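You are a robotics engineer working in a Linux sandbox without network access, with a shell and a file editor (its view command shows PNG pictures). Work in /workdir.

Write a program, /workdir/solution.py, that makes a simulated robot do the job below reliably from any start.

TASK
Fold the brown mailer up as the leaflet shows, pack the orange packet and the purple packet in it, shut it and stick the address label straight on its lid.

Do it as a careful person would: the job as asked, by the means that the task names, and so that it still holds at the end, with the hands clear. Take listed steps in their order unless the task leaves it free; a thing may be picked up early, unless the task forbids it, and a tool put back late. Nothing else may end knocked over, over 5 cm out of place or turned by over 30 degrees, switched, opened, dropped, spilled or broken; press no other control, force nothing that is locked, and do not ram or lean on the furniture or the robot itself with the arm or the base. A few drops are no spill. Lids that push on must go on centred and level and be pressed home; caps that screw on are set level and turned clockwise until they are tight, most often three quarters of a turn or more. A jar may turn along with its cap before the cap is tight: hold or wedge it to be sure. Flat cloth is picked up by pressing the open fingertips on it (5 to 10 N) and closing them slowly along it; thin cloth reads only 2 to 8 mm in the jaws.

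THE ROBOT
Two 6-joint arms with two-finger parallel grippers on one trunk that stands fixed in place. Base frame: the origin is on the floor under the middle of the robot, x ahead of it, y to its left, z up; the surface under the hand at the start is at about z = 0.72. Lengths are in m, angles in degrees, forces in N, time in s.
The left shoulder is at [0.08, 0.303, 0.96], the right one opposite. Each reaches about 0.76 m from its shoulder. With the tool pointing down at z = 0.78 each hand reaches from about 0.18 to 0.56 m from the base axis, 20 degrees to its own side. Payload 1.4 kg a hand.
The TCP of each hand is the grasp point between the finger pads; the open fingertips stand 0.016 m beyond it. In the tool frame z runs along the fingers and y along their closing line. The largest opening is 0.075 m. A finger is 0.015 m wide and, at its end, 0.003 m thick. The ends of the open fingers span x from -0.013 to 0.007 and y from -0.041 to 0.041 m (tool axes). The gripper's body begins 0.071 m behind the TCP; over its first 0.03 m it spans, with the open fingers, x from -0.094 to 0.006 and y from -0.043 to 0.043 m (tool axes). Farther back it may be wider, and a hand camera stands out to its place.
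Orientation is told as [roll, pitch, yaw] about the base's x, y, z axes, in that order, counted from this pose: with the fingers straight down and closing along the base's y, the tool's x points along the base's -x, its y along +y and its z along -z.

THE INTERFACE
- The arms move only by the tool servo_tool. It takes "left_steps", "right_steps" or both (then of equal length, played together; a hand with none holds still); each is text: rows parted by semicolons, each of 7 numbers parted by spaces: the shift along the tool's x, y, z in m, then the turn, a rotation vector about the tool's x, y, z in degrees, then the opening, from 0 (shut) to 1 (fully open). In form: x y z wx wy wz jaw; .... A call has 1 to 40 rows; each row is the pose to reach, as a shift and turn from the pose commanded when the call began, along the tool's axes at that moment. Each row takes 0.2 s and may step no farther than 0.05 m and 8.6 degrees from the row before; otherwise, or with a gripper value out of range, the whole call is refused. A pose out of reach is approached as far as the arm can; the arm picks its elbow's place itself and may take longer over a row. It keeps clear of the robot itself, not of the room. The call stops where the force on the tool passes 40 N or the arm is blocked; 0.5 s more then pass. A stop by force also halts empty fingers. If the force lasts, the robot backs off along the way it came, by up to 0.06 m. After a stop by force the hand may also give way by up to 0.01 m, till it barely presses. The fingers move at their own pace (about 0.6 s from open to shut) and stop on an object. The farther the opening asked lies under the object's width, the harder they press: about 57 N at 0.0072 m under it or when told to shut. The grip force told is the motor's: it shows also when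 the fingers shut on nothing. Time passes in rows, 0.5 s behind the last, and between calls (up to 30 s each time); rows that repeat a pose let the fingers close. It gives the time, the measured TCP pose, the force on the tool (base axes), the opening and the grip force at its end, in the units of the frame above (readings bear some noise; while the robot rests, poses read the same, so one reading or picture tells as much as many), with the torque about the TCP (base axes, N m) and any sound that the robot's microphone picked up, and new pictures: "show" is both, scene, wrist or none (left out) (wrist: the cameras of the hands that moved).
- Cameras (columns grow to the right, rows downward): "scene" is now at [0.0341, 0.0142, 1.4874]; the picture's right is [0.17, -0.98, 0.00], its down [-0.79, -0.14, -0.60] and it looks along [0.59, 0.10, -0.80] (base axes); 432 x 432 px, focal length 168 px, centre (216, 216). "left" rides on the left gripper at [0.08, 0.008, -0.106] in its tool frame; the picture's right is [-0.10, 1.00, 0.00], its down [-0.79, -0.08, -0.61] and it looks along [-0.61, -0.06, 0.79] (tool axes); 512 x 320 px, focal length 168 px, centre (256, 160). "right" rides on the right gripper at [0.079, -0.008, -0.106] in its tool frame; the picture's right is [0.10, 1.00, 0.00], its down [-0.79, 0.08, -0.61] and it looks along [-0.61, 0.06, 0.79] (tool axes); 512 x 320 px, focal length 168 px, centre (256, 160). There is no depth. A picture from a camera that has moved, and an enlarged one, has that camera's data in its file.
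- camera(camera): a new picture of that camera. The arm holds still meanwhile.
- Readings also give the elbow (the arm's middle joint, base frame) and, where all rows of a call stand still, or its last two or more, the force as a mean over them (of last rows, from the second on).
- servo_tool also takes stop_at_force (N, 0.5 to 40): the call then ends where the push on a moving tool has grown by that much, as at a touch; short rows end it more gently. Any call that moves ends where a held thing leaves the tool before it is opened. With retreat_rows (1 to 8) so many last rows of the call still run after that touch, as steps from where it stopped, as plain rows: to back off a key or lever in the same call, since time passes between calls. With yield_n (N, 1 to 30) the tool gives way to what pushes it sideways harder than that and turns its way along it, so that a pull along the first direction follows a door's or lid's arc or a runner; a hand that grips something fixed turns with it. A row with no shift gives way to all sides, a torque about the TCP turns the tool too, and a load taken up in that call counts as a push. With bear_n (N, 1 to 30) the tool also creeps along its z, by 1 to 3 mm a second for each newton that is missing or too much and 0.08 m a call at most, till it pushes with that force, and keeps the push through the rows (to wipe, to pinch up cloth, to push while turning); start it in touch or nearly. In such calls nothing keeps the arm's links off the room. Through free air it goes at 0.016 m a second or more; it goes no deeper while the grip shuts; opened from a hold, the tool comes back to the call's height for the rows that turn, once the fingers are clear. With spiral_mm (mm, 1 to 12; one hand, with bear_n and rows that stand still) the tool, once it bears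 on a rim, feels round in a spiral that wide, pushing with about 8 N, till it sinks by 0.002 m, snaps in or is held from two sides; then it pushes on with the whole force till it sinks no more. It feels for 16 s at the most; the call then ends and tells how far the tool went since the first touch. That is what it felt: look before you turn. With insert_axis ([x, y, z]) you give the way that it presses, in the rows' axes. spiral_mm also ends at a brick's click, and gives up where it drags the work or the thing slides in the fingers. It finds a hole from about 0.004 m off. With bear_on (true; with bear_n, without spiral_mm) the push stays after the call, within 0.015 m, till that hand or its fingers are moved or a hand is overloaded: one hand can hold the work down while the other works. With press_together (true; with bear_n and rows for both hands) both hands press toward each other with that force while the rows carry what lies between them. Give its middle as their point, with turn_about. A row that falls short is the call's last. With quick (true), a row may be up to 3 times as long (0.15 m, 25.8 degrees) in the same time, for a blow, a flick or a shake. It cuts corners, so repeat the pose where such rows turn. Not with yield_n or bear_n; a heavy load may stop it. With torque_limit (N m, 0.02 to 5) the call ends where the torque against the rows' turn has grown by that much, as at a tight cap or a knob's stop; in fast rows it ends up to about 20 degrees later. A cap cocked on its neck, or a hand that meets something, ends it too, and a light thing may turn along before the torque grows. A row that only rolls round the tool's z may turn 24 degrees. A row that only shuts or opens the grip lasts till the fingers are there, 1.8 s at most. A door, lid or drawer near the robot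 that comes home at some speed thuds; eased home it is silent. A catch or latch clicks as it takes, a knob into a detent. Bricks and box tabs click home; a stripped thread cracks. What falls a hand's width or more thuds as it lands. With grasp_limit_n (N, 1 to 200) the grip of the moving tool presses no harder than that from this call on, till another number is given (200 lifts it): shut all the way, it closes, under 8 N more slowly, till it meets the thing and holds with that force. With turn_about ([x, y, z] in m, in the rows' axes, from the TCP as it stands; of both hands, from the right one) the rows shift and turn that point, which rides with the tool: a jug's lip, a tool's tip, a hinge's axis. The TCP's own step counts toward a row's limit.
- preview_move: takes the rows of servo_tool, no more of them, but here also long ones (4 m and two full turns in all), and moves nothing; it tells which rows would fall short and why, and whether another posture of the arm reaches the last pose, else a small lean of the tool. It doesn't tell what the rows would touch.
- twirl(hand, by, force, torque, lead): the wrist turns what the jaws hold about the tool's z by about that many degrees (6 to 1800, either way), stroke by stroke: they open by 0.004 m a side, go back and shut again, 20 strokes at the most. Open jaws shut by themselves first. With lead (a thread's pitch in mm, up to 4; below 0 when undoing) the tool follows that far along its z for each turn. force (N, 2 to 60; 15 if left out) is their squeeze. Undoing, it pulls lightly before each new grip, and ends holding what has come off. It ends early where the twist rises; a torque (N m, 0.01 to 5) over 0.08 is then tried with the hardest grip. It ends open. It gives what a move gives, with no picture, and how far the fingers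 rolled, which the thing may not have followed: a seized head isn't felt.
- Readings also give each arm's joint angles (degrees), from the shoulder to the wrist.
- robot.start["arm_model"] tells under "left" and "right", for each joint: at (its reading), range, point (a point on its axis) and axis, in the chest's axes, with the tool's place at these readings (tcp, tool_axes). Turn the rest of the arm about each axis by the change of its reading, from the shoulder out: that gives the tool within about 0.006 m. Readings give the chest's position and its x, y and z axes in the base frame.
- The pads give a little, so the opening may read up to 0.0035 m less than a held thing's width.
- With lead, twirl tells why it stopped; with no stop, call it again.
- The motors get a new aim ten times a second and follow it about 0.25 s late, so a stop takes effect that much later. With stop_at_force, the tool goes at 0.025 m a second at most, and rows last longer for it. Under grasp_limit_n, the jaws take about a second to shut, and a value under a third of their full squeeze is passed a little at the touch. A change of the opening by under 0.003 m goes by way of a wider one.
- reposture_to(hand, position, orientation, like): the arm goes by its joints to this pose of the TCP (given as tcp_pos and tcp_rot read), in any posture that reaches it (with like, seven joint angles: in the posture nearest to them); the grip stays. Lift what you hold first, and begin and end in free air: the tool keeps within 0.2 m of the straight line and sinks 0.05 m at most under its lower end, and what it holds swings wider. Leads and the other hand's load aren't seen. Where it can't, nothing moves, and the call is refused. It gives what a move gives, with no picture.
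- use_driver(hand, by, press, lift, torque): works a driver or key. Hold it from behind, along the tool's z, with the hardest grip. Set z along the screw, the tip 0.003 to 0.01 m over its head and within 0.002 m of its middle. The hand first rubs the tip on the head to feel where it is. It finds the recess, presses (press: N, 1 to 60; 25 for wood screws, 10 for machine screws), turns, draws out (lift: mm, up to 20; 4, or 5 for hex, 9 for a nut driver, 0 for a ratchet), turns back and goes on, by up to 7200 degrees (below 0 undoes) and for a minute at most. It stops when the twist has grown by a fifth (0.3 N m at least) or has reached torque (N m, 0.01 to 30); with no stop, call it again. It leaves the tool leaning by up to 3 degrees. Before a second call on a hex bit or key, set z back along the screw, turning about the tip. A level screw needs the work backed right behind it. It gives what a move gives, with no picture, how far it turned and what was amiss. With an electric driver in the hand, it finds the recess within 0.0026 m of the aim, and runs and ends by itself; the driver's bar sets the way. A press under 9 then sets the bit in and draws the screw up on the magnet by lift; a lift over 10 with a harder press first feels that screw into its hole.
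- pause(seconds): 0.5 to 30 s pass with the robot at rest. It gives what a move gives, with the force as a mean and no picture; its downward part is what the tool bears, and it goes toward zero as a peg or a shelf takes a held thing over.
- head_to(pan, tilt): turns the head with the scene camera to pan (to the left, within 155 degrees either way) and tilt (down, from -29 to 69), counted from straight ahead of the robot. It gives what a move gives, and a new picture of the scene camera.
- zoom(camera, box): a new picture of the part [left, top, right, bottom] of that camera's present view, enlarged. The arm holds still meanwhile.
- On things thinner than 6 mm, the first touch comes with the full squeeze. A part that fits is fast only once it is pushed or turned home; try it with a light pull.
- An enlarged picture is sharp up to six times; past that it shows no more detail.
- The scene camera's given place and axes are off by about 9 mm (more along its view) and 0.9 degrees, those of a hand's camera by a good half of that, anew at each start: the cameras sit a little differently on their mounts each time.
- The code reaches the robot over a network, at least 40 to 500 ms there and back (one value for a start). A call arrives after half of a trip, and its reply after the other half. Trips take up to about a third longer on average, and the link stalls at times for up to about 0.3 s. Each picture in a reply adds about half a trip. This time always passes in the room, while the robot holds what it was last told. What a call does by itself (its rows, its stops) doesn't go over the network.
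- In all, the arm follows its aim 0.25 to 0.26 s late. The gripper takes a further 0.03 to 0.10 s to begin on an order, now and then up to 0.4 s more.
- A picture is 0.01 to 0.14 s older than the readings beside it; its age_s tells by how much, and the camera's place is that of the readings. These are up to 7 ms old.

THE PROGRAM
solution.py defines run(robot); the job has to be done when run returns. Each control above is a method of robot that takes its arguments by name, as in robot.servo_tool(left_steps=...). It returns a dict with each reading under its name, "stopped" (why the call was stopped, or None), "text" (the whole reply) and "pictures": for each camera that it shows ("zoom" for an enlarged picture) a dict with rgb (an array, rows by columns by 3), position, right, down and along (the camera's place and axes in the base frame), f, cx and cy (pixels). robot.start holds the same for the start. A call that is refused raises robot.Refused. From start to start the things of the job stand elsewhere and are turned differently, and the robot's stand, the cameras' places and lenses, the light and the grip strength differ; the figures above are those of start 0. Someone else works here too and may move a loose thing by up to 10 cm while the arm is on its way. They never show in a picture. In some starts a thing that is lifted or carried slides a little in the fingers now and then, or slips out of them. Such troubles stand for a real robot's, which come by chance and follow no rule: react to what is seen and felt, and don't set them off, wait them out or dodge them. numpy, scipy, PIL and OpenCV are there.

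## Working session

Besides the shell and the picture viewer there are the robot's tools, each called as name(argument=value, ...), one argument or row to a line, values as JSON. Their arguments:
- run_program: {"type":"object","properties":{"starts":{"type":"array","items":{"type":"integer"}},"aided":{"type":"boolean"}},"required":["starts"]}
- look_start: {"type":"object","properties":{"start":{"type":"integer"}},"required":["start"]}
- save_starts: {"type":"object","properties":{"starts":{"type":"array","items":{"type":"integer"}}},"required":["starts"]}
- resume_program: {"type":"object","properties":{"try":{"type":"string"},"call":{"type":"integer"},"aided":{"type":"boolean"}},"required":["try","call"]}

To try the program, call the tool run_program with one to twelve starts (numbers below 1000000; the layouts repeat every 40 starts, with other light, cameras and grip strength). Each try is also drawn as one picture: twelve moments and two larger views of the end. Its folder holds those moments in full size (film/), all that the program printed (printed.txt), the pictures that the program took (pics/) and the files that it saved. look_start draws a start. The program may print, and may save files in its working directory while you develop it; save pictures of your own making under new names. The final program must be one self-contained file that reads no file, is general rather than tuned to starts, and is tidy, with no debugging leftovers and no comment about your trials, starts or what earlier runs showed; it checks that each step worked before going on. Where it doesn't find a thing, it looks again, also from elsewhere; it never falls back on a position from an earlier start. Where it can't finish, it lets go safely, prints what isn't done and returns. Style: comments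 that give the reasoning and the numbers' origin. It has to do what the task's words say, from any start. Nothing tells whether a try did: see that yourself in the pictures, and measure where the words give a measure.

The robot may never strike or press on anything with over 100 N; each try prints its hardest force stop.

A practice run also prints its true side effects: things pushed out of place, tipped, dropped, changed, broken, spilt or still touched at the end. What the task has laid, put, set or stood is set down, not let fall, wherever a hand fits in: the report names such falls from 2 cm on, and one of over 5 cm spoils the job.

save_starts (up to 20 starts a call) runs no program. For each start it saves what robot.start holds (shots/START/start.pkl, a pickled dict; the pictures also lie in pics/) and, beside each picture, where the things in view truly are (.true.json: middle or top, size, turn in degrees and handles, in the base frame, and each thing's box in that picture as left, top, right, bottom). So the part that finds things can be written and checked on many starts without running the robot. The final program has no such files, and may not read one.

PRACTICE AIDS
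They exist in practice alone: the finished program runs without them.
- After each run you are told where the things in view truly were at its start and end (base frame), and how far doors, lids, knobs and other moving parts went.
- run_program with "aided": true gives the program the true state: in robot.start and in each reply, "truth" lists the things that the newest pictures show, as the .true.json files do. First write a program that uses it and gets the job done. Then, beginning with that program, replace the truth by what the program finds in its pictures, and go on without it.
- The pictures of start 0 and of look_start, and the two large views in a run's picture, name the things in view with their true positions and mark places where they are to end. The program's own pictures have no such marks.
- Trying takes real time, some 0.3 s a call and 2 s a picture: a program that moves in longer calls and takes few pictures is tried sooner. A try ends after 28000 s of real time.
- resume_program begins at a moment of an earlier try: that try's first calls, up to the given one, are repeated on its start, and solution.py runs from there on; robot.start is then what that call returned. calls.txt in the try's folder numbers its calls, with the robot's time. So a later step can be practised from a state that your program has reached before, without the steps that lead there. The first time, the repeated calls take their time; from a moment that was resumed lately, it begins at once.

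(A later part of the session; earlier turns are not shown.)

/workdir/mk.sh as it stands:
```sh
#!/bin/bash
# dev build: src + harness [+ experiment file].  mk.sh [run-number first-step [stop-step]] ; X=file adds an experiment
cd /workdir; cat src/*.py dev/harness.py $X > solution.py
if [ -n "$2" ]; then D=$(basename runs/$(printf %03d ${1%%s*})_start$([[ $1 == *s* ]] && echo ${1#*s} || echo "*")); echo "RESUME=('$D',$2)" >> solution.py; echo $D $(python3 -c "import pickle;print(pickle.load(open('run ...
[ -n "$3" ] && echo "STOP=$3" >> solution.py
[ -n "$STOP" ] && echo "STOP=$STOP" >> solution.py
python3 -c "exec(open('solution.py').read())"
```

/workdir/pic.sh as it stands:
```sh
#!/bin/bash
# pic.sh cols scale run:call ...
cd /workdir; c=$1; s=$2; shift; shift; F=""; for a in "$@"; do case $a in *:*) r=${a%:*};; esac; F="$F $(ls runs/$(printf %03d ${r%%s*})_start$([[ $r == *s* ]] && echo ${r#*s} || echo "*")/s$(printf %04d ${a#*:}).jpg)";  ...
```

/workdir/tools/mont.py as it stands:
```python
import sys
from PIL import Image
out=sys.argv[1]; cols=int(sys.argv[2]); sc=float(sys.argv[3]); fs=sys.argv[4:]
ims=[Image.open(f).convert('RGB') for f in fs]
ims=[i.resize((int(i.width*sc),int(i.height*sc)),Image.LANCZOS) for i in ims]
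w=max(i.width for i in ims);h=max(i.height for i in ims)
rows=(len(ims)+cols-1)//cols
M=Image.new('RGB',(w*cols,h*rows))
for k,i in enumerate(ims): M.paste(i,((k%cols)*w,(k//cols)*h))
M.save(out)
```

```bash
cd /workdir && cat src/10_geometry.py src/20_kinematics.py src/30_vision.py src/40_blank.py
```

```text
"""Fold the mailer, pack the two packets, shut it and label it.

The flat blank first serves as the target by which both arms and all cameras are calibrated, and is
then slid to face the robot. The folds follow in the leaflet's order (see STEPS): one hand pins the
mailer while the other bends a crease far enough to allow for its spring. After each step a model of
the 17 panels is fitted to a picture, which tells where the mailer lies and whether the fold has held.

Lengths are in mm, angles in degrees and forces in N. Sizes and colours of things are measured on
pictures of them, and the creases' strength and spring on the card itself. Places on the mailer follow
from the blank's sizes (CREASES, OUTLINES). The hands' stances are those in which the gripper's body
and its camera clear the standing panels and the other hand, within the joints' ranges.
"""
import re
from contextlib import suppress
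from functools import cached_property
from itertools import permutations, product

import cv2
import numpy as np
from scipy.ndimage import gaussian_filter, map_coordinates
from scipy.optimize import least_squares
from scipy.spatial.transform import Rotation

MM = 0.001
TABLE_Z = 720.0                     # from the task's text
WORK_MIDDLE, WORK_REACH = np.array([(470, 0), (310, 590)])      # the part of the table that is searched
HANDS = ("left", "right")
X, Y, Z = np.eye(3)


class Failed(Exception):
    """A step could not be done, even after looking and trying again."""


def attempts(count, complaint):
    """For loops that are left once their step has worked: running out of tries is a failure."""
    yield from range(count)
    raise Failed(complaint)


# ---------------------------------------------------------------- geometry

def sin(degrees):
    return np.sin(np.radians(degrees))


def cos(degrees):
    return np.cos(np.radians(degrees))


def atan2(y, x):
    return np.degrees(np.arctan2(y, x))


def wrap(degrees, period=360):
    return (degrees + period / 2) % period - period / 2


def unit(v):
    v = np.asarray(v, float)
    return v / np.linalg.norm(v, axis=-1, keepdims=True)


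def blend(at, table):
    """Linear interpolation between the rows of a table {where: row}."""
    return np.array([np.interp(at, list(table), column) for column in zip(*table.values())])


def rx(a):
    c, s = cos(a), sin(a)
    return np.array([[1, 0, 0], [0, c, -s], [0, s, c]])


def ry(a):
    c, s = cos(a), sin(a)
    return np.array([[c, 0, s], [0, 1, 0], [-s, 0, c]])


def rz(a):
    c, s = cos(a), sin(a)
    return np.array([[c, -s, 0], [s, c, 0], [0, 0, 1]])


def turn(vector):
    """Rotation matrix of a rotation vector in degrees."""
    return cv2.Rodrigues(np.radians(np.asarray(vector, float)))[0]


def turn_vector(matrix):
    return Rotation.from_matrix(matrix).as_rotvec(degrees=True)


class Pose:
    """A frame: its origin p, in mm like all lengths here, and its axes as the columns of R."""

    def __init__(self, p=(0, 0, 0), R=np.eye(3)):
        self.p, self.R = np.array(p, float), np.array(R, float)

    def __matmul__(self, other):
        if isinstance(other, Pose):
            return Pose(self.p + self.R @ other.p, self.R @ other.R)
        return np.asarray(other, float) @ self.R.T + self.p

    def inverse(self):
        return Pose(-self.R.T @ self.p, self.R.T)

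    def shifted(self, by):
        return Pose(self.p + by, self.R)

    def toward(self, other, share):
        return Pose(self.p + share * (other.p - self.p),
                    self.R @ turn(share * turn_vector(self.R.T @ other.R)))

    @property
    def yaw(self):
        return atan2(self.R[1, 0], self.R[0, 0])


def on_table(x, y, yaw):
    return Pose((x, y, TABLE_Z), rz(yaw))


def rectangle(left, right, near, far):
    return np.array([(left, near), (right, near), (right, far), (left, far)], float)


def both_halves(half):
    return np.array(half + [(-x, y) for x, y in half[::-1]], float)


# -------------------------------------------------------------- kinematics
# Link lengths are those of robot.start["arm_model"]. Hand poses are those of the
# fingertips, 16 mm beyond the TCP, since all folding is done with the tips.

TCP_TO_TIP = Pose((0, 0, 16))
WRIST_TO_TIP = np.array([44.0, 0, 182.3])
TOOL_AT_ZERO = np.array([[0, 0, 1], [0, 1, 0], [-1, 0, 0.0]])
FINGERS_DOWN = np.diag([-1.0, 1, -1])
UPPER_ARM, FOREARM, FOREARM_RISE = 264.0, np.hypot(245, 60), atan2(60, 245)
JOINT_LOW = np.array([-140, -88, -63, -88, -88, -118])       # at -76 the elbow is straight and may flip
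JOINT_HIGH = np.array([140, 118, 85, 88, 88, 118])
SIDE = {"left": 1, "right": -1}


def arm_base(hand):
    return np.array([60.0, 300 * SIDE[hand], 960])


def forward(hand, q):
    """Tip pose for six joint angles (counted alike for both arms)."""
    pitch = q[1] + q[2] + q[3]
    wrist = (20 * X + ry(q[1]) @ (0, 0, UPPER_ARM) + ry(q[1] + q[2]) @ (245, 0, 60)
             + ry(pitch) @ (74, 0, 0))
    R = rz(q[0]) @ ry(pitch) @ rz(q[4]) @ rx(q[5]) @ TOOL_AT_ZERO
    return Pose(arm_base(hand) + rz(q[0]) @ wrist + R @ WRIST_TO_TIP, R)


def inverse(hand, tip):
    """Joint angles, elbow up, for a tip pose. Beyond reach the elbow comes out past its limit."""
    wrist = tip.p - tip.R @ WRIST_TO_TIP - arm_base(hand)
    pan = atan2(wrist[1], wrist[0])
    M = rz(-pan) @ tip.R @ TOOL_AT_ZERO.T
    pitch = 90 + wrap(atan2(-M[2, 0], M[0, 0]) - 90)
    sway = np.degrees(np.arcsin(np.clip(M[1, 0], -1, 1)))
    roll = atan2(-M[1, 2], M[1, 1])
    out, _, up = rz(-pan) @ wrist - 20 * X - ry(pitch) @ (74, 0, 0)
    bend = np.degrees(np.arccos(np.clip(
        (out ** 2 + up ** 2 - UPPER_ARM ** 2 - FOREARM ** 2) / (2 * UPPER_ARM * FOREARM), -1, 1)))
    shoulder = atan2(out, up) - atan2(FOREARM * sin(bend), UPPER_ARM + FOREARM * cos(bend))
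    elbow = bend - 90 + FOREARM_RISE
    return np.array([pan, shoulder, elbow, pitch - shoulder - elbow, sway, roll])


def joint_room(hand, tip):
    """Degrees that the joint nearest its limit has left; negative when out of reach."""
    q = inverse(hand, tip)
    return min((q - JOINT_LOW).min(), (JOINT_HIGH - q).min())


JOINT_STIFFNESS = np.array([220, 220, 220, 15, 15, 10.0])      # N m per radian, measured by pushing


def levers(hand, q):
    """How far the tips move for each joint's turn, in mm per radian."""
    here = forward(hand, q).p
    return np.array([forward(hand, q + nudge).p - here for nudge in 0.01 * np.eye(6)]) / np.radians(0.01)


def give(hand, tip):
    """The matrix that takes a force on the tips to the way they yield, in mm per N."""
    arms = levers(hand, inverse(hand, tip))
    return arms.T / JOINT_STIFFNESS @ arms * MM


def pushing(hand, tip, force):
    """The pose to command so that the soft joints leave the tips at `tip`, pushing with `force` N."""
    q = inverse(hand, tip)
    return forward(hand, q + np.degrees(levers(hand, q) @ force * MM / JOINT_STIFFNESS))


# ---------------------------------------------------------------- pictures

# Colours as (log red/green, log green/blue). The light's brightness drops out of these, and its
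# cast shifts them all alike, so that the mat can serve as the grey card.
MAT_TINT, CARD_TINT = np.array([(-0.20, 0.12), (0.15, 0.23)])


class Picture:
    """A picture with its pinhole camera; `pose` may be replaced by a calibrated one."""

    def __init__(self, data):
        self.rgb = np.asarray(data["rgb"], np.float32)
        axes = np.column_stack([data["right"], data["down"], data["along"]])
        self.pose = Pose(np.array(data["position"]) / MM, Rotation.from_matrix(axes).as_matrix())
        self.f = data["f"]
        self.centre = np.array([data["cx"], data["cy"]]) - 0.5
        self.smooth = gaussian_filter(self.rgb, (0.7, 0.7, 0))
        red, green, _ = np.moveaxis(self.smooth, -1, 0)
        # Card is redder and the mat greener than grey, however bright the light is.
        self.redness = (red - green) / (red + green + 10)

    @cached_property
    def tint(self):
        light = np.log(self.smooth + 4)
        tint = light[..., :2] - light[..., 1:]
        # The mat is the greenest thing in view; its tint is the peak near the greenest pixels.
        few = tint[self.smooth[..., 1] > 40][::7]
        greenness = few @ (-1, 0.5)
        mat = np.median(few[greenness > np.percentile(greenness, 88)], 0)
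        for _ in range(3):
            mat = np.median(few[np.argsort(np.linalg.norm(few - mat, axis=1))[:len(few) // 8]], 0)
        warmth, yellowness = np.moveaxis(tint - mat + MAT_TINT, -1, 0)
        # In full light, brown and orange run into the top of the red range; their green and blue still tell.
        red, green, blue = np.moveaxis(self.smooth, -1, 0)
        tint = np.stack([np.where(red > 245, np.maximum(warmth, 0.62 * yellowness), warmth), yellowness], -1)
        # In an overexposed picture green does too. There, only the mat keeps its red under the top.
        washed = (green > 250) & (blue < 235) & (np.median(green) > 195)
        tint[washed] = np.where(red[washed, None] > 250, np.maximum(tint[washed], CARD_TINT), MAT_TINT)
        return tint.astype(np.float32)

    @cached_property
    def card(self):
        """1 where there is card, -1 where there is mat, 0 where something else is in the way."""
        way = CARD_TINT - MAT_TINT
        share = (self.tint - MAT_TINT) @ way / (way @ way)
        off = (self.tint - MAT_TINT) @ unit((-way[1], way[0]))
        return (np.clip(4 * share - 2, -1, 1) * (off > -0.085) * (off < 0.17) * (share < 1.8)).astype(np.float32)

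    @cached_property
    def amid_card(self):
        return (gaussian_filter(self.card, 2) > 0.8).astype(np.float32)

    @cached_property
    def slopes(self):
        return np.stack(np.gradient(np.log(self.smooth[..., 1] + 4))[::-1], -1)

    @cached_property
    def fluting(self):
        """Near 1 on the card's cut edges, whose flutes change in brightness in every direction."""
        dx, dy = np.moveaxis(self.slopes, -1, 0)
        xx, xy, yy = (gaussian_filter(product, 1.5) for product in (dx * dx, dx * dy, dy * dy))
        least = np.maximum((xx + yy) / 2 - np.hypot((xx - yy) / 2, xy), 0)
        return least / (least + 0.05 ** 2) * (gaussian_filter(abs(self.card), 3) > 0.6)

    def project(self, points, pose=None):
        seen = (pose or self.pose).inverse() @ points
        return seen[..., :2] / np.maximum(seen[..., 2:], 1) * self.f + self.centre

    def rays(self, pixels):
        flat = (np.asarray(pixels, float) - self.centre) / self.f
        return np.concatenate([flat, np.ones_like(flat[..., :1])], -1) @ self.pose.R.T

    def on_level(self, pixels, z):
        rays = self.rays(pixels)
        return self.pose.p + rays * (z - self.pose.p[2]) / rays[..., 2:]

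    def holds(self, pixels, margin=3):
        size = np.array(self.rgb.shape[1::-1])
        return ((pixels >= margin) & (pixels < size - 1 - margin)).all(-1)

    def from_above(self, image, frame, xs, ys, z=0):
        """`image` resampled on a grid in a plane of `frame`; rows follow ys, columns xs."""
        gx, gy = np.meshgrid(xs, ys)
        pixels = self.project(frame @ np.stack([gx, gy, np.full(gx.shape, z)], -1))
        return cv2.remap(image, pixels.astype(np.float32), None, cv2.INTER_LINEAR)


def sample(image, pixels):
    if image.ndim == 3:
        return np.stack([sample(image[..., c], pixels) for c in range(image.shape[2])], -1)
    return map_coordinates(image, [pixels[..., 1], pixels[..., 0]], order=1, mode="nearest")


def match_outline(picture, likeness, outline, heights, middle, reach, cell, yaws, plane=on_table(0, 0, 0)):
    """The pose, within `reach` of `middle`, in which `likeness` is most above that around the
    outline, and by how much. A solid thing fills its outline at each of its `heights`."""
    half = int((np.linalg.norm(outline, axis=1).max() + 14) / cell)
    xs, ys = (at + cell * np.arange(-half - int(by / cell), half + int(by / cell) + 1) for at, by in zip(middle, reach))
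    views = [picture.from_above(likeness.astype(np.float32), plane, xs, ys, z) for z in heights]
    band = np.ones((int(12 / cell) | 1,) * 2)
    view = np.min([cv2.morphologyEx(view, cv2.MORPH_CLOSE, band) for view in views], 0)     # closing wipes out print
    best = (-np.inf,)
    for yaw in yaws:
        shape = np.zeros((2 * half + 1,) * 2, np.float32)
        cv2.fillPoly(shape, [np.rint(16 * (outline @ rz(yaw)[:2, :2].T / cell + half)).astype(np.int32)], 1, shift=4)
        ring = cv2.dilate(shape, band, iterations=2) - shape
        contrast = cv2.matchTemplate(view, shape / shape.sum() - ring / ring.sum(), cv2.TM_CCORR)
        _, score, _, (column, row) = cv2.minMaxLoc(contrast)
        best = max(best, (score, xs[column + half], ys[row + half], yaw))
    score, x, y, yaw = best
    return plane @ Pose((x, y, 0), rz(yaw)), score


def points_along(lines, spacing, inset=0.0):
    """Points on polylines, kept `inset` from each corner, and the lines' directions there."""
    points, directions = [], []
    for line in lines:
        for a, b in zip(np.array(line, float), np.array(line[1:], float)):
            length = np.linalg.norm(b - a)
            if length > 2 * inset:
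                for s in np.linspace(inset, length - inset, max(2, int(length / spacing))):
                    points.append(a + (b - a) * s / length)
                    directions.append((b - a) / length)
    return np.array(points), np.array(directions)


def edge_in_picture(picture, points, directions, pose=None):
    """Pixels of points on edges, and the unit normals of those edges in the picture."""
    pixels = picture.project(points, pose)
    along = unit(picture.project(points + 0.1 * directions, pose) - pixels + 1e-12)
    return pixels, np.stack([-along[..., 1], along[..., 0]], -1)


# Outline of one open finger as its hand's camera sees it, in the fingertips' frame.
FINGER_OUTLINE = np.array([(3.2, 50.2, -33.3), (4.2, 46.1, -25.9), (4.8, 40.9, 1.2), (6, 37.5, -1),
                           (-6, 38.1, 1.5), (-32.5, 39.4, -23)])


def camera_shift_from_fingers(pictures, mount):
    """How far a hand's camera sits from its given mount, by where it sees the open fingers."""
    points, directions = points_along([FINGER_OUTLINE, FINGER_OUTLINE * (1, -1, 1)], 1.0, 0.3)
    _, normals = edge_in_picture(pictures[0], points, directions, mount)
    best = np.zeros(3)
    for step, count in ((1.5, 12), (0.5, 4), (0.15, 4)):
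        ticks = np.arange(-count, count + 1) * step
        shifts = best + np.stack(np.meshgrid(ticks, ticks, ticks[::2]), -1).reshape(-1, 3) @ mount.R.T
        pixels = pictures[0].project(points - shifts[:, None], mount).astype(np.float32)
        across = (normals * max(step, 1)).astype(np.float32)
        score = 0
        for picture in pictures:
            one, other = (cv2.remap(picture.smooth, pixels + s * across, None, cv2.INTER_LINEAR)
                          for s in (1, -1))
            score = score + np.sqrt(np.linalg.norm(one - other, axis=-1)).mean(1)
        best = shifts[score.argmax()]
    return best


# --------------------------------------------------------------- the blank
# The mailer's frame: origin on the table under the middle of its floor, x toward the
# right wall, y toward the lid. Sizes are measured on pictures of the flat blank.

CARD = 3.0
SLOT = [(74.3, 16.5), (74.3, 38.5), (78.7, 38.5), (78.7, 16.5), (74.3, 16.5)]
# Cut edges of the right half, with the card to their left. The narrow slits are left out.
HALF_OUTLINE = [
    [(10, -107), (80, -107)], [(80, -105.2), (102, -103.7), (127.8, -90), (127.8, -59)],
    [(128, -54), (138.2, -54)], [(138.2, -50), (197.7, -47), (197.7, -38)],
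    [(197.7, -17), (197.7, 17)], [(197.7, 38), (197.7, 47), (138.2, 50)], [(138.2, 54), (128, 54)],
    [(127.8, 59), (127.8, 90), (102, 103.7), (80, 105.2)], [(117.5, 153), (117.5, 186), (72, 202.5)],
    [(67, 211), (67, 235)], [(45, 257.7), (0, 257.7)],
    SLOT, [(x, -y) for x, y in SLOT[::-1]]]
BLANK_EDGES = ([[(x, y, CARD / 2) for x, y in line] for line in HALF_OUTLINE]
               + [[(-x, y, CARD / 2) for x, y in line[::-1]] for line in HALF_OUTLINE])
BLANK_SHAPE = both_halves([
    (80, -107), (102, -104), (128, -90), (128, -54), (138, -54), (198, -47), (198, 47), (138, 54), (128, 54),
    (128, 90), (102, 104), (76, 108), (98, 124), (117.5, 153), (117.5, 186), (72, 203), (67, 240), (50, 258)])


def search_blank(picture, card):
    """Rough pose of the flat blank, by where `card` is above 0 in the picture."""
    return match_outline(picture, card > 0, BLANK_SHAPE, (0,), WORK_MIDDLE, WORK_REACH, 4, range(0, 360, 4))[0]


def find_cut_edges(picture, points, directions, pose, reach):
    """Where, within `reach` pixels of each expected edge point, card gives way to the mat."""
    pixels, normals = edge_in_picture(picture, points, directions, pose)
    offsets = np.arange(-reach - 2, reach + 2.01, 0.25)
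    probes = pixels[:, None] + normals[:, None] * offsets[:, None]
    red, redness = sample(picture.smooth[..., 0], probes), sample(picture.redness, probes)
    inside = picture.holds(pixels)
    if inside.sum() < 20:
        return pixels, normals, np.zeros(len(pixels), bool)
    mat, card = np.percentile(redness[inside], [10, 85])
    step = ((red[:, 5:-11] - red[:, 11:-5]) * (redness[:, :-16] > 0.3 * mat + 0.7 * card)
            * (np.minimum(redness[:, 16:], redness[:, 12:-4]) < 0.4 * mat + 0.6 * card))
    found = pixels + normals * offsets[8:-8][step.argmax(1)][:, None]
    return found, normals, inside & (step.max(1) > 8)


def camera_from_edges(picture, pose, edges=BLANK_EDGES, reaches=(25, 15, 8, 4, 3)):
    """The camera's pose in the mailer's frame, refined from `pose`, and how many points fit."""
    points, directions = points_along(edges, 2.5, 2)
    fitting = 0
    for reach in reaches:
        found, normals, good = find_cut_edges(picture, points, directions, pose, reach)
        if good.sum() < 20:
            return pose, 0

        def moved(v):
            return Pose(pose.p + v[:3], turn(v[3:]) @ pose.R)

        def misses(v):
            return ((picture.project(points[good], moved(v)) - found[good]) * normals[good]).sum(1)

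        fit = least_squares(misses, np.zeros(6), loss="cauchy", f_scale=reach / 6)
        pose, fitting = moved(fit.x), int((abs(fit.fun) < 1).sum())
    return pose, fitting
```

```bash
cd /workdir && ./pic.sh 2 1 149s221:363 149s221:376; ./mk.sh; tail -3 solution.py
```

```text
            step(b,*args)
            if i==0 and truth_pose(rig): rig.d0=b.box@truth_pose(rig).inverse()
    except Exception as e: log('EXC',repr(e),[f'{f.name}:{f.line[:40]}' for f in traceback.extract_tb(e.__traceback__)[1:] if f.name[0]!='_'][-4:])
```

View /tmp/m.png

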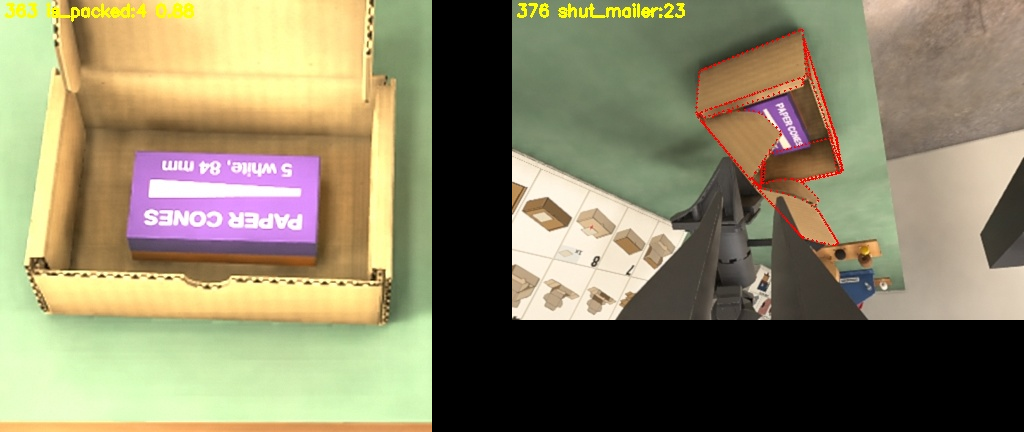

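run_program(
  starts=[241,242,243,246,247,257,259,265,266,270,273,274],
  aided=true,
)

```text
start 241: the program ran to its end; ended at 1207 s after 526 calls; force stops 2, the hardest at 42 N; side effects: none; picture: runs/150_start241/film.png
truly, at the start (base frame, m): brown mailer middle [0.414, -0.024, 0.721], turned -91.0 degrees; orange packet middle [0.505, 0.259, 0.728], turned 54.0 degrees; brown mailer inside top [0.418, -0.024, 0.723], turned -91.0 degrees; purple packet middle [0.601, 0.2, 0.728], turned 85.0 degrees; address label middle [0.459, -0.368, 0.795], turned -84.0 degrees; pin cap middle [0.38, 0.535, 0.738], turned -47.0 degrees; wooden hub middle [0.39, 0.615, 0.746], turned -118.0 degrees; axle cap middle [0.445, 0.534, 0.742], turned 81.0 degrees; bobbin cradle middle [0.465, 0.58, 0.73], turned -90.0 degrees; paper bobbin middle [0.52, 0.61, 0.777], turned -118.0 degrees; brown mailer right front ear middle [0.333, -0.125, 0.721], turned to -0.0 degrees (shut 90.0, open 0.0); brown mailer front wall middle [0.334, -0.023, 0.721], turned to 0.0 degrees (shut 90.0, open 0.0); brown mailer right outer wall middle [0.412, -0.135, 0.721], turned to -0.0 degrees (shut 90.0, open 0.0); brown mailer right wall top middle [0.412, -0.166, 0.721], turned to 0.0 degrees (shut 90.0, open 0.0); brown mailer right inner wall middle [0.411, -0.196, 0.721], turned to 0.0 degrees (shut 90.0, open 0.0); brown mailer right back ear middle [0.491, -0.128, 0.721], turned to 0.0 degrees (shut 90.0, open 0.0)
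truly, at the end (base frame, m): brown mailer middle [0.395, -0.015, 0.721], turned -68.0 degrees; purple packet middle [0.392, -0.02, 0.747], turned -68.0 degrees; address label middle [0.406, -0.033, 0.776], turned -67.0 degrees; pin cap middle [0.38, 0.535, 0.738], turned -47.0 degrees; wooden hub middle [0.39, 0.615, 0.746], turned -118.0 degrees; axle cap middle [0.445, 0.534, 0.742], turned 81.0 degrees; label feeder middle [0.507, -0.363, 0.757], turned -84.0 degrees; die spring middle [0.36, -0.684, 0.73], turned -90.0 degrees; bobbin cradle middle [0.465, 0.58, 0.73], turned -90.0 degrees; paper bobbin middle [0.52, 0.61, 0.777], turned -118.0 degrees; side guide middle [0.45, -0.66, 0.728], turned -90.0 degrees; die spring middle [0.36, -0.736, 0.73], turned -90.0 degrees; side guide middle [0.45, -0.71, 0.728], turned -90.0 degrees; die spring middle [0.36, -0.788, 0.73], turned -90.0 degrees; brown mailer right front ear middle [0.396, -0.102, 0.749], turned to 89.4 degrees (shut 90.0, open 0.0); brown mailer right wall top middle [0.426, -0.09, 0.777], turned to 85.0 degrees (shut 90.0, open 0.0)
truly, parts that move: brown mailer right front ear turns from 90 (shut) to 0 (open) degrees: -0 at the start, -32.1 to 149.6 on the way, 89.4 at the end; brown mailer front wall turns from 90 (shut) to 0 (open) degrees: 0 at the start, 0 to 147.8 on the way, 85.1 at the end; brown mailer right outer wall turns from 90 (shut) to 0 (open) degrees: -0 at the start, -0.8 to 90.5 on the way, 89.5 at the end; brown mailer right wall top turns from 90 (shut) to 0 (open) degrees: 0 at the start, -0.6 to 96.5 on the way, 85 at the end; brown mailer right inner wall turns from 90 (shut) to 0 (open) degrees: 0 at the start, -3.1 to 98.6 on the way, 94.2 at the end; brown mailer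 right back ear turns from 90 (shut) to 0 (open) degrees: 0 at the start, -14.9 to 154.1 on the way, 89.4 at the end; brown mailer left inner wall turns from 90 (shut) to 0 (open) degrees: 0 at the start, -5.5 to 108.1 on the way, 97.1 at the end; brown mailer left outer wall turns from 90 (shut) to 0 (open) degrees: -0 at the start, -0.1 to 90.8 on the way, 89.5 at the end

start 242: the program ran to its end; ended at 1144 s after 543 calls; force stops 0; side effects: none; picture: runs/150_start242/film.png
truly, at the start (base frame, m): brown mailer middle [0.384, -0.037, 0.721], turned 55.0 degrees; orange packet middle [0.4, 0.295, 0.728], turned 25.0 degrees; brown mailer inside top [0.381, -0.035, 0.723], turned 55.0 degrees; purple packet middle [0.611, 0.237, 0.728], turned -175.0 degrees; address label middle [0.361, -0.4, 0.795], turned -65.0 degrees; brown mailer left outer wall middle [0.321, -0.129, 0.721], turned to -0.0 degrees (shut 90.0, open 0.0); brown mailer left wall top middle [0.304, -0.154, 0.721], turned to 0.0 degrees (shut 90.0, open 0.0); brown mailer left back ear middle [0.261, -0.077, 0.721], turned to 0.0 degrees (shut 90.0, open 0.0); brown mailer right lid wing middle [0.306, 0.129, 0.721], turned to 0.0 degrees (shut 90.0, open 0.0); brown mailer right back ear middle [0.378, 0.092, 0.721], turned to 0.0 degrees (shut 90.0, open 0.0); brown mailer left inner wall middle [0.287, -0.179, 0.721], turned to 0.0 degrees (shut 90.0, open 0.0); brown mailer left front ear middle [0.391, -0.167, 0.721], turned to -0.0 degrees (shut 90.0, open 0.0); brown mailer back wall middle [0.318, 0.008, 0.721], turned to -0.0 degrees (shut 90.0, open 0.0); brown mailer right wall top middle [0.465, 0.079, 0.721], turned to 0.0 degrees (shut 90.0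, open 0.0); brown mailer right inner wall middle [0.482, 0.104, 0.721], turned to 0.0 degrees (shut 90.0, open 0.0); brown mailer front wall middle [0.45, -0.083, 0.721], turned to 0.0 degrees (shut 90.0, open 0.0)
truly, at the end (base frame, m): brown mailer middle [0.401, -0.023, 0.721], turned -70.0 degrees; purple packet middle [0.404, -0.031, 0.747], turned 110.0 degrees; address label middle [0.409, -0.04, 0.776], turned -70.0 degrees; wooden hub middle [0.34, 0.565, 0.746], turned -118.0 degrees; axle cap middle [0.395, 0.484, 0.742], turned 81.0 degrees; label feeder middle [0.405, -0.38, 0.757], turned -65.0 degrees; bobbin cradle middle [0.415, 0.53, 0.73], turned -90.0 degrees; paper bobbin middle [0.47, 0.56, 0.777], turned -118.0 degrees; die spring middle [0.31, -0.734, 0.73], turned -90.0 degrees; side guide middle [0.4, -0.71, 0.728], turned -90.0 degrees; die spring middle [0.31, -0.786, 0.73], turned -90.0 degrees; side guide middle [0.4, -0.76, 0.728], turned -90.0 degrees; feed block middle [0.505, -0.725, 0.738], turned -90.0 degrees; brown mailer right wall top middle [0.429, -0.098, 0.777], turned to 83.9 degrees (shut 90.0, open 0.0)
truly, parts that move: brown mailer left outer wall turns from 90 (shut) to 0 (open) degrees: -0 at the start, -0 to 90.7 on the way, 89.5 at the end; brown mailer left wall top turns from 90 (shut) to 0 (open) degrees: 0 at the start, -0.4 to 99.3 on the way, 85 at the end; brown mailer left back ear turns from 90 (shut) to 0 (open) degrees: 0 at the start, -27.8 to 153.8 on the way, 89.4 at the end; brown mailer right lid wing turns from 90 (shut) to 0 (open) degrees: 0 at the start, 0 to 161.6 on the way, 91.7 at the end; brown mailer right back ear turns from 90 (shut) to 0 (open) degrees: 0 at the start, -27.8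 to 153.4 on the way, 89.5 at the end; brown mailer left inner wall turns from 90 (shut) to 0 (open) degrees: 0 at the start, -3.2 to 102.9 on the way, 94.2 at the end; brown mailer left front ear turns from 90 (shut) to 0 (open) degrees: -0 at the start, -39.2 to 155.4 on the way, 89.4 at the end; brown mailer back wall turns from 90 (shut) to 0 (open) degrees: -0 at the start, -0.2 to 148 on the way, 90.2 at the end

start 243: the program ran to its end; ended at 1381 s after 614 calls; force stops 2, the hardest at 44 N; side effects: none; picture: runs/150_start243/film.png
truly, at the start (base frame, m): brown mailer middle [0.45, -0.208, 0.721], turned 12.0 degrees; orange packet middle [0.48, 0.285, 0.728], turned 177.0 degrees; brown mailer inside top [0.449, -0.204, 0.723], turned 12.0 degrees; purple packet middle [0.553, 0.083, 0.728], turned 143.0 degrees; address label middle [0.468, -0.42, 0.795], turned -90.0 degrees; brown mailer tuck flap middle [0.403, 0.02, 0.721], turned to -0.0 degrees (shut 90.0, open 0.0); brown mailer left lid wing middle [0.328, -0.071, 0.721], turned to 0.0 degrees (shut 90.0, open 0.0); brown mailer lid middle [0.418, -0.053, 0.721], turned to -0.0 degrees (shut 90.0, open 0.0); brown mailer left outer wall middle [0.341, -0.231, 0.721], turned to -0.0 degrees (shut 90.0, open 0.0); brown mailer left wall top middle [0.311, -0.237, 0.721], turned to 0.0 degrees (shut 90.0, open 0.0); brown mailer left inner wall middle [0.281, -0.243, 0.721], turned to 0.0 degrees (shut 90.0, open 0.0); brown mailer left front ear middle [0.365, -0.306, 0.721], turned to -0.0 degrees (shut 90.0, open 0.0); brown mailer left back ear middle [0.333, -0.152, 0.721], turned to 0.0 degrees (shut 90.0, open 0.0); brown mailer front wall middle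 [0.466, -0.286, 0.721], turned to 0.0 degrees (shut 90.0, open 0.0); brown mailer back wall middle [0.434, -0.129, 0.721], turned to -0.0 degrees (shut 90.0, open 0.0); brown mailer right lid wing middle [0.508, -0.034, 0.721], turned to 0.0 degrees (shut 90.0, open 0.0)
truly, at the end (base frame, m): brown mailer middle [0.4, -0.013, 0.721], turned -68.0 degrees; purple packet middle [0.4, -0.019, 0.747], turned 112.0 degrees; address label middle [0.41, -0.03, 0.776], turned -68.0 degrees; pin cap middle [0.33, 0.485, 0.738], turned -47.0 degrees; wooden hub middle [0.34, 0.565, 0.746], turned -118.0 degrees; axle cap middle [0.395, 0.484, 0.742], turned 81.0 degrees; bobbin cradle middle [0.415, 0.53, 0.73], turned -90.0 degrees; paper bobbin middle [0.47, 0.56, 0.777], turned -118.0 degrees; label feeder middle [0.516, -0.42, 0.757], turned -90.0 degrees; die spring middle [0.31, -0.734, 0.73], turned -90.0 degrees; side guide middle [0.4, -0.71, 0.728], turned -90.0 degrees; die spring middle [0.31, -0.786, 0.73], turned -90.0 degrees; side guide middle [0.4, -0.76, 0.728], turned -90.0 degrees; brown mailer right front ear middle [0.401, -0.099, 0.749], turned to 89.4 degrees (shut 90.0, open 0.0); feed block middle [0.505, -0.725, 0.738], turned -90.0 degrees; brown mailer right wall top middle [0.43, -0.087, 0.777], turned to 80.9 degrees (shut 90.0, open 0.0)
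truly, parts that move: brown mailer tuck flap turns from 90 (shut) to 0 (open) degrees: -0 at the start, -1.5 to 125.6 on the way, 86.4 at the end; brown mailer left lid wing turns from 90 (shut) to 0 (open) degrees: 0 at the start, -0.1 to 165.5 on the way, 97.1 at the end; brown mailer lid turns from 90 (shut) to 0 (open) degrees: -0 at the start, -4.2 to 93.5 on the way, 92.9 at the end; brown mailer left outer wall turns from 90 (shut) to 0 (open) degrees: -0 at the start, -0.1 to 91.1 on the way, 89.5 at the end; brown mailer left wall top turns from 90 (shut) to 0 (open) degrees: 0 at the start, -0.9 to 98.9 on the way, 82.9 at the end; brown mailer left inner wall turns from 90 (shut) to 0 (open) degrees: 0 at the start, -2.3 to 101.7 on the way, 96.3 at the end; brown mailer left front ear turns from 90 (shut) to 0 (open) degrees: -0 at the start, -29.1 to 159.1 on the way, 89.4 at the end; brown mailer left back ear turns from 90 (shut) to 0 (open) degrees: 0 at the start, -26.1 to 145.4 on the way, 89.4 at the end

start 246: the program ran to its end; ended at 1096 s after 544 calls; force stops 1, the hardest at 40 N; side effects: none; picture: runs/150_start246/film.png
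truly, at the start (base frame, m): brown mailer middle [0.409, 0.051, 0.721], turned 177.0 degrees; orange packet middle [0.338, 0.323, 0.728], turned 137.0 degrees; brown mailer inside top [0.409, 0.047, 0.723], turned 177.0 degrees; purple packet middle [0.56, 0.264, 0.728], turned 38.0 degrees; address label middle [0.495, -0.254, 0.795], turned -83.0 degrees; brown mailer right front ear middle [0.31, 0.135, 0.721], turned to -0.0 degrees (shut 90.0, open 0.0); brown mailer front wall middle [0.413, 0.131, 0.721], turned to 0.0 degrees (shut 90.0, open 0.0); brown mailer right outer wall middle [0.298, 0.057, 0.721], turned to -0.0 degrees (shut 90.0, open 0.0); brown mailer right back ear middle [0.302, -0.022, 0.721], turned to 0.0 degrees (shut 90.0, open 0.0); brown mailer right wall top middle [0.267, 0.058, 0.721], turned to -0.0 degrees (shut 90.0, open 0.0); brown mailer right lid wing middle [0.309, -0.103, 0.721], turned to 0.0 degrees (shut 90.0, open 0.0); brown mailer right inner wall middle [0.237, 0.06, 0.721], turned to -0.0 degrees (shut 90.0, open 0.0); brown mailer left front ear middle [0.516, 0.124, 0.721], turned to -0.0 degrees (shut 90.0, open 0.0); brown mailer back wall middle [0.405, -0.029, 0.721], turned to -0.0 degrees (shut 90.0, open 0.0); brown mailer lid middle [0.401, -0.107, 0.721], turned to -0.0 degrees (shut 90.0, open 0.0); brown mailer left outer wall middle [0.52, 0.046, 0.721], turned to -0.0 degrees (shut 90.0, open 0.0)
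truly, at the end (base frame, m): brown mailer middle [0.399, -0.024, 0.721], turned -69.0 degrees; purple packet middle [0.4, -0.03, 0.747], turned -69.0 degrees; address label middle [0.407, -0.04, 0.776], turned -69.0 degrees; die spring middle [0.31, -0.584, 0.73], turned -90.0 degrees; side guide middle [0.4, -0.56, 0.728], turned -90.0 degrees; die spring middle [0.31, -0.636, 0.73], turned -90.0 degrees; axle cap middle [0.395, 0.634, 0.742], turned 81.0 degrees; side guide middle [0.4, -0.61, 0.728], turned -90.0 degrees; die spring middle [0.31, -0.688, 0.73], turned -90.0 degrees; wooden hub middle [0.34, 0.715, 0.746], turned -118.0 degrees; pressure bar middle [0.405, -0.67, 0.726], turned -90.0 degrees; feed block middle [0.505, -0.575, 0.738], turned -90.0 degrees; bobbin cradle middle [0.415, 0.68, 0.73], turned -90.0 degrees; die spring middle [0.31, -0.74, 0.73], turned -90.0 degrees; paper bobbin middle [0.47, 0.71, 0.777], turned -118.0 degrees; pressure bar middle [0.405, -0.73, 0.726], turned -90.0 degrees
truly, parts that move: brown mailer right front ear turns from 90 (shut) to 0 (open) degrees: -0 at the start, -27.2 to 151 on the way, 89.4 at the end; brown mailer front wall turns from 90 (shut) to 0 (open) degrees: 0 at the start, 0 to 146 on the way, 86.5 at the end; brown mailer right outer wall turns from 90 (shut) to 0 (open) degrees: -0 at the start, -0.5 to 90.5 on the way, 89.5 at the end; brown mailer right back ear turns from 90 (shut) to 0 (open) degrees: 0 at the start, -17 to 149.8 on the way, 89.4 at the end; brown mailer right wall top turns from 90 (shut) to 0 (open) degrees: -0 at the start, -0.6 to 97.5 on the way, 83 at the end; brown mailer right lid wing turns from 90 (shut) to 0 (open) degrees: 0 at the start, 0 to 160.6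 on the way, 92 at the end; brown mailer right inner wall turns from 90 (shut) to 0 (open) degrees: -0 at the start, -2.7 to 100.8 on the way, 96.2 at the end; brown mailer left front ear turns from 90 (shut) to 0 (open) degrees: -0 at the start, -27.2 to 154.7 on the way, 89.4 at the end

start 247: the program ran to its end; ended at 1308 s after 592 calls; force stops 3, the hardest at 44 N; side effects: none; picture: runs/150_start247/film.png
truly, at the start (base frame, m): brown mailer middle [0.349, -0.099, 0.721], turned -102.0 degrees; orange packet middle [0.34, 0.253, 0.728], turned -144.0 degrees; brown mailer inside top [0.353, -0.1, 0.723], turned -102.0 degrees; purple packet middle [0.603, 0.149, 0.728], turned 100.0 degrees; address label middle [0.411, -0.373, 0.795], turned -103.0 degrees; brown mailer left inner wall middle [0.385, 0.069, 0.721], turned to 0.0 degrees (shut 90.0, open 0.0); brown mailer left wall top middle [0.379, 0.04, 0.721], turned to 0.0 degrees (shut 90.0, open 0.0); brown mailer left front ear middle [0.294, 0.018, 0.721], turned to -0.0 degrees (shut 90.0, open 0.0); brown mailer left outer wall middle [0.373, 0.01, 0.721], turned to -0.0 degrees (shut 90.0, open 0.0); brown mailer right outer wall middle [0.326, -0.207, 0.721], turned to -0.0 degrees (shut 90.0, open 0.0); brown mailer right wall top middle [0.319, -0.238, 0.721], turned to 0.0 degrees (shut 90.0, open 0.0); brown mailer right inner wall middle [0.313, -0.267, 0.721], turned to 0.0 degrees (shut 90.0, open 0.0); brown mailer right back ear middle [0.405, -0.216, 0.721], turned to 0.0 degrees (shut 90.0, open 0.0); brown mailer right front ear middle [0.251, -0.183, 0.721], turned to -0.0 degrees (shut 90.0, open 0.0); brown mailer left back ear middle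 [0.448, -0.015, 0.721], turned to 0.0 degrees (shut 90.0, open 0.0); brown mailer front wall middle [0.271, -0.082, 0.721], turned to 0.0 degrees (shut 90.0, open 0.0)
truly, at the end (base frame, m): brown mailer middle [0.402, -0.029, 0.721], turned -66.0 degrees; orange packet middle [0.403, -0.034, 0.731], turned 113.0 degrees; purple packet middle [0.403, -0.035, 0.747], turned 113.0 degrees; address label middle [0.411, -0.047, 0.776], turned -67.0 degrees; pin cap middle [0.28, 0.535, 0.738], turned -47.0 degrees; axle cap middle [0.345, 0.534, 0.742], turned 81.0 degrees; wooden hub middle [0.29, 0.615, 0.746], turned -118.0 degrees; bobbin cradle middle [0.365, 0.58, 0.73], turned -90.0 degrees; paper bobbin middle [0.42, 0.61, 0.777], turned -118.0 degrees; label feeder middle [0.458, -0.384, 0.757], turned -103.0 degrees; die spring middle [0.26, -0.684, 0.73], turned -90.0 degrees; side guide middle [0.35, -0.66, 0.728], turned -90.0 degrees; side guide middle [0.35, -0.71, 0.728], turned -90.0 degrees; die spring middle [0.26, -0.736, 0.73], turned -90.0 degrees; feed block middle [0.455, -0.675, 0.738], turned -90.0 degrees; die spring middle [0.26, -0.788, 0.73], turned -90.0 degrees
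truly, parts that move: brown mailer left inner wall turns from 90 (shut) to 0 (open) degrees: 0 at the start, -3.3 to 101.7 on the way, 96.3 at the end; brown mailer left wall top turns from 90 (shut) to 0 (open) degrees: 0 at the start, -0.4 to 98.3 on the way, 82.9 at the end; brown mailer left front ear turns from 90 (shut) to 0 (open) degrees: -0 at the start, -28.2 to 155.5 on the way, 89.4 at the end; brown mailer left outer wall turns from 90 (shut) to 0 (open) degrees: -0 at the start, -0.1 to 90.7 on the way, 89.5 at the end; brown mailer right outer wall turns from 90 (shut) to 0 (open) degrees: -0 at the start, -0.1 to 90.5 on the way, 89.5 at the end; brown mailer right wall top turns from 90 (shut) to 0 (open) degrees: 0 at the start, -0.7 to 98.4 on the way, 80.2 at the end; brown mailer right inner wall turns from 90 (shut) to 0 (open) degrees: 0 at the start, -4.7 to 108 on the way, 99 at the end; brown mailer right back ear turns from 90 (shut) to 0 (open) degrees: 0 at the start, -19.5 to 148.3 on the way, 89.4 at the end

start 257: the program ran to its end; ended at 1341 s after 602 calls; force stops 14, the hardest at 60 N; side effects: none; picture: runs/150_start257/film.png
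truly, at the start (base frame, m): brown mailer middle [0.335, -0.021, 0.721], turned -108.0 degrees; orange packet middle [0.264, 0.206, 0.728], turned 83.0 degrees; brown mailer inside top [0.338, -0.022, 0.723], turned -108.0 degrees; purple packet middle [0.361, 0.287, 0.728], turned -130.0 degrees; address label middle [0.292, -0.333, 0.795], turned -57.0 degrees; brown mailer right outer wall middle [0.301, -0.127, 0.721], turned to -0.0 degrees (shut 90.0, open 0.0); brown mailer left inner wall middle [0.387, 0.143, 0.721], turned to 0.0 degrees (shut 90.0, open 0.0); brown mailer right wall top middle [0.291, -0.156, 0.721], turned to 0.0 degrees (shut 90.0, open 0.0); brown mailer left wall top middle [0.378, 0.114, 0.721], turned to 0.0 degrees (shut 90.0, open 0.0); brown mailer right back ear middle [0.378, -0.143, 0.721], turned to 0.0 degrees (shut 90.0, open 0.0); brown mailer right front ear middle [0.229, -0.095, 0.721], turned to -0.0 degrees (shut 90.0, open 0.0); brown mailer right inner wall middle [0.282, -0.185, 0.721], turned to 0.0 degrees (shut 90.0, open 0.0); brown mailer left outer wall middle [0.368, 0.085, 0.721], turned to -0.0 degrees (shut 90.0, open 0.0); brown mailer left front ear middle [0.291, 0.101, 0.721], turned to -0.0 degrees (shut 90.0, open 0.0); brown mailer back wall middle [0.411, -0.045, 0.721], turned to -0.0 degrees (shut 90.0, open 0.0); brown mailer front wall middle [0.259, 0.003, 0.721], turned to 0.0 degrees (shut 90.0, open 0.0)
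truly, at the end (base frame, m): brown mailer middle [0.393, -0.026, 0.721], turned -71.0 degrees; purple packet middle [0.394, -0.031, 0.747], turned 109.0 degrees; address label middle [0.399, -0.043, 0.776], turned -71.0 degrees; axle cap middle [0.295, 0.584, 0.742], turned 81.0 degrees; pin cap middle [0.23, 0.585, 0.738], turned -47.0 degrees; label feeder middle [0.333, -0.307, 0.757], turned -57.0 degrees; side guide middle [0.3, -0.61, 0.728], turned -90.0 degrees; die spring middle [0.21, -0.634, 0.73], turned -90.0 degrees; paper bobbin middle [0.37, 0.66, 0.777], turned -118.0 degrees; bobbin cradle middle [0.315, 0.63, 0.73], turned -90.0 degrees; wooden hub middle [0.24, 0.665, 0.746], turned -118.0 degrees; side guide middle [0.3, -0.66, 0.728], turned -90.0 degrees; die spring middle [0.21, -0.686, 0.73], turned -90.0 degrees; feed block middle [0.405, -0.625, 0.738], turned -90.0 degrees; pressure bar middle [0.305, -0.72, 0.726], turned -90.0 degrees; die spring middle [0.21, -0.738, 0.73], turned -90.0 degrees
truly, parts that move: brown mailer right outer wall turns from 90 (shut) to 0 (open) degrees: -0 at the start, -0.2 to 90.5 on the way, 89.5 at the end; brown mailer left inner wall turns from 90 (shut) to 0 (open) degrees: 0 at the start, -4.2 to 108.6 on the way, 96.4 at the end; brown mailer right wall top turns from 90 (shut) to 0 (open) degrees: 0 at the start, -0.6 to 97.5 on the way, 80.7 at the end; brown mailer left wall top turns from 90 (shut) to 0 (open) degrees: 0 at the start, -0.4 to 96.6 on the way, 82.8 at the end; brown mailer right back ear turns from 90 (shut) to 0 (open) degrees: 0 at the start, -17.6 to 151.3 on the way, 89.4 at the end; brown mailer right front ear turns from 90 (shut) to 0 (open) degrees: -0 at the start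, -33.1 to 151.1 on the way, 89.4 at the end; brown mailer right inner wall turns from 90 (shut) to 0 (open) degrees: 0 at the start, -3.4 to 110.9 on the way, 98.4 at the end; brown mailer left outer wall turns from 90 (shut) to 0 (open) degrees: -0 at the start, -0 to 90.7 on the way, 89.5 at the end

start 259: the program ran to its end; ended at 1509 s after 661 calls; force stops 0; side effects: none; picture: runs/150_start259/film.png
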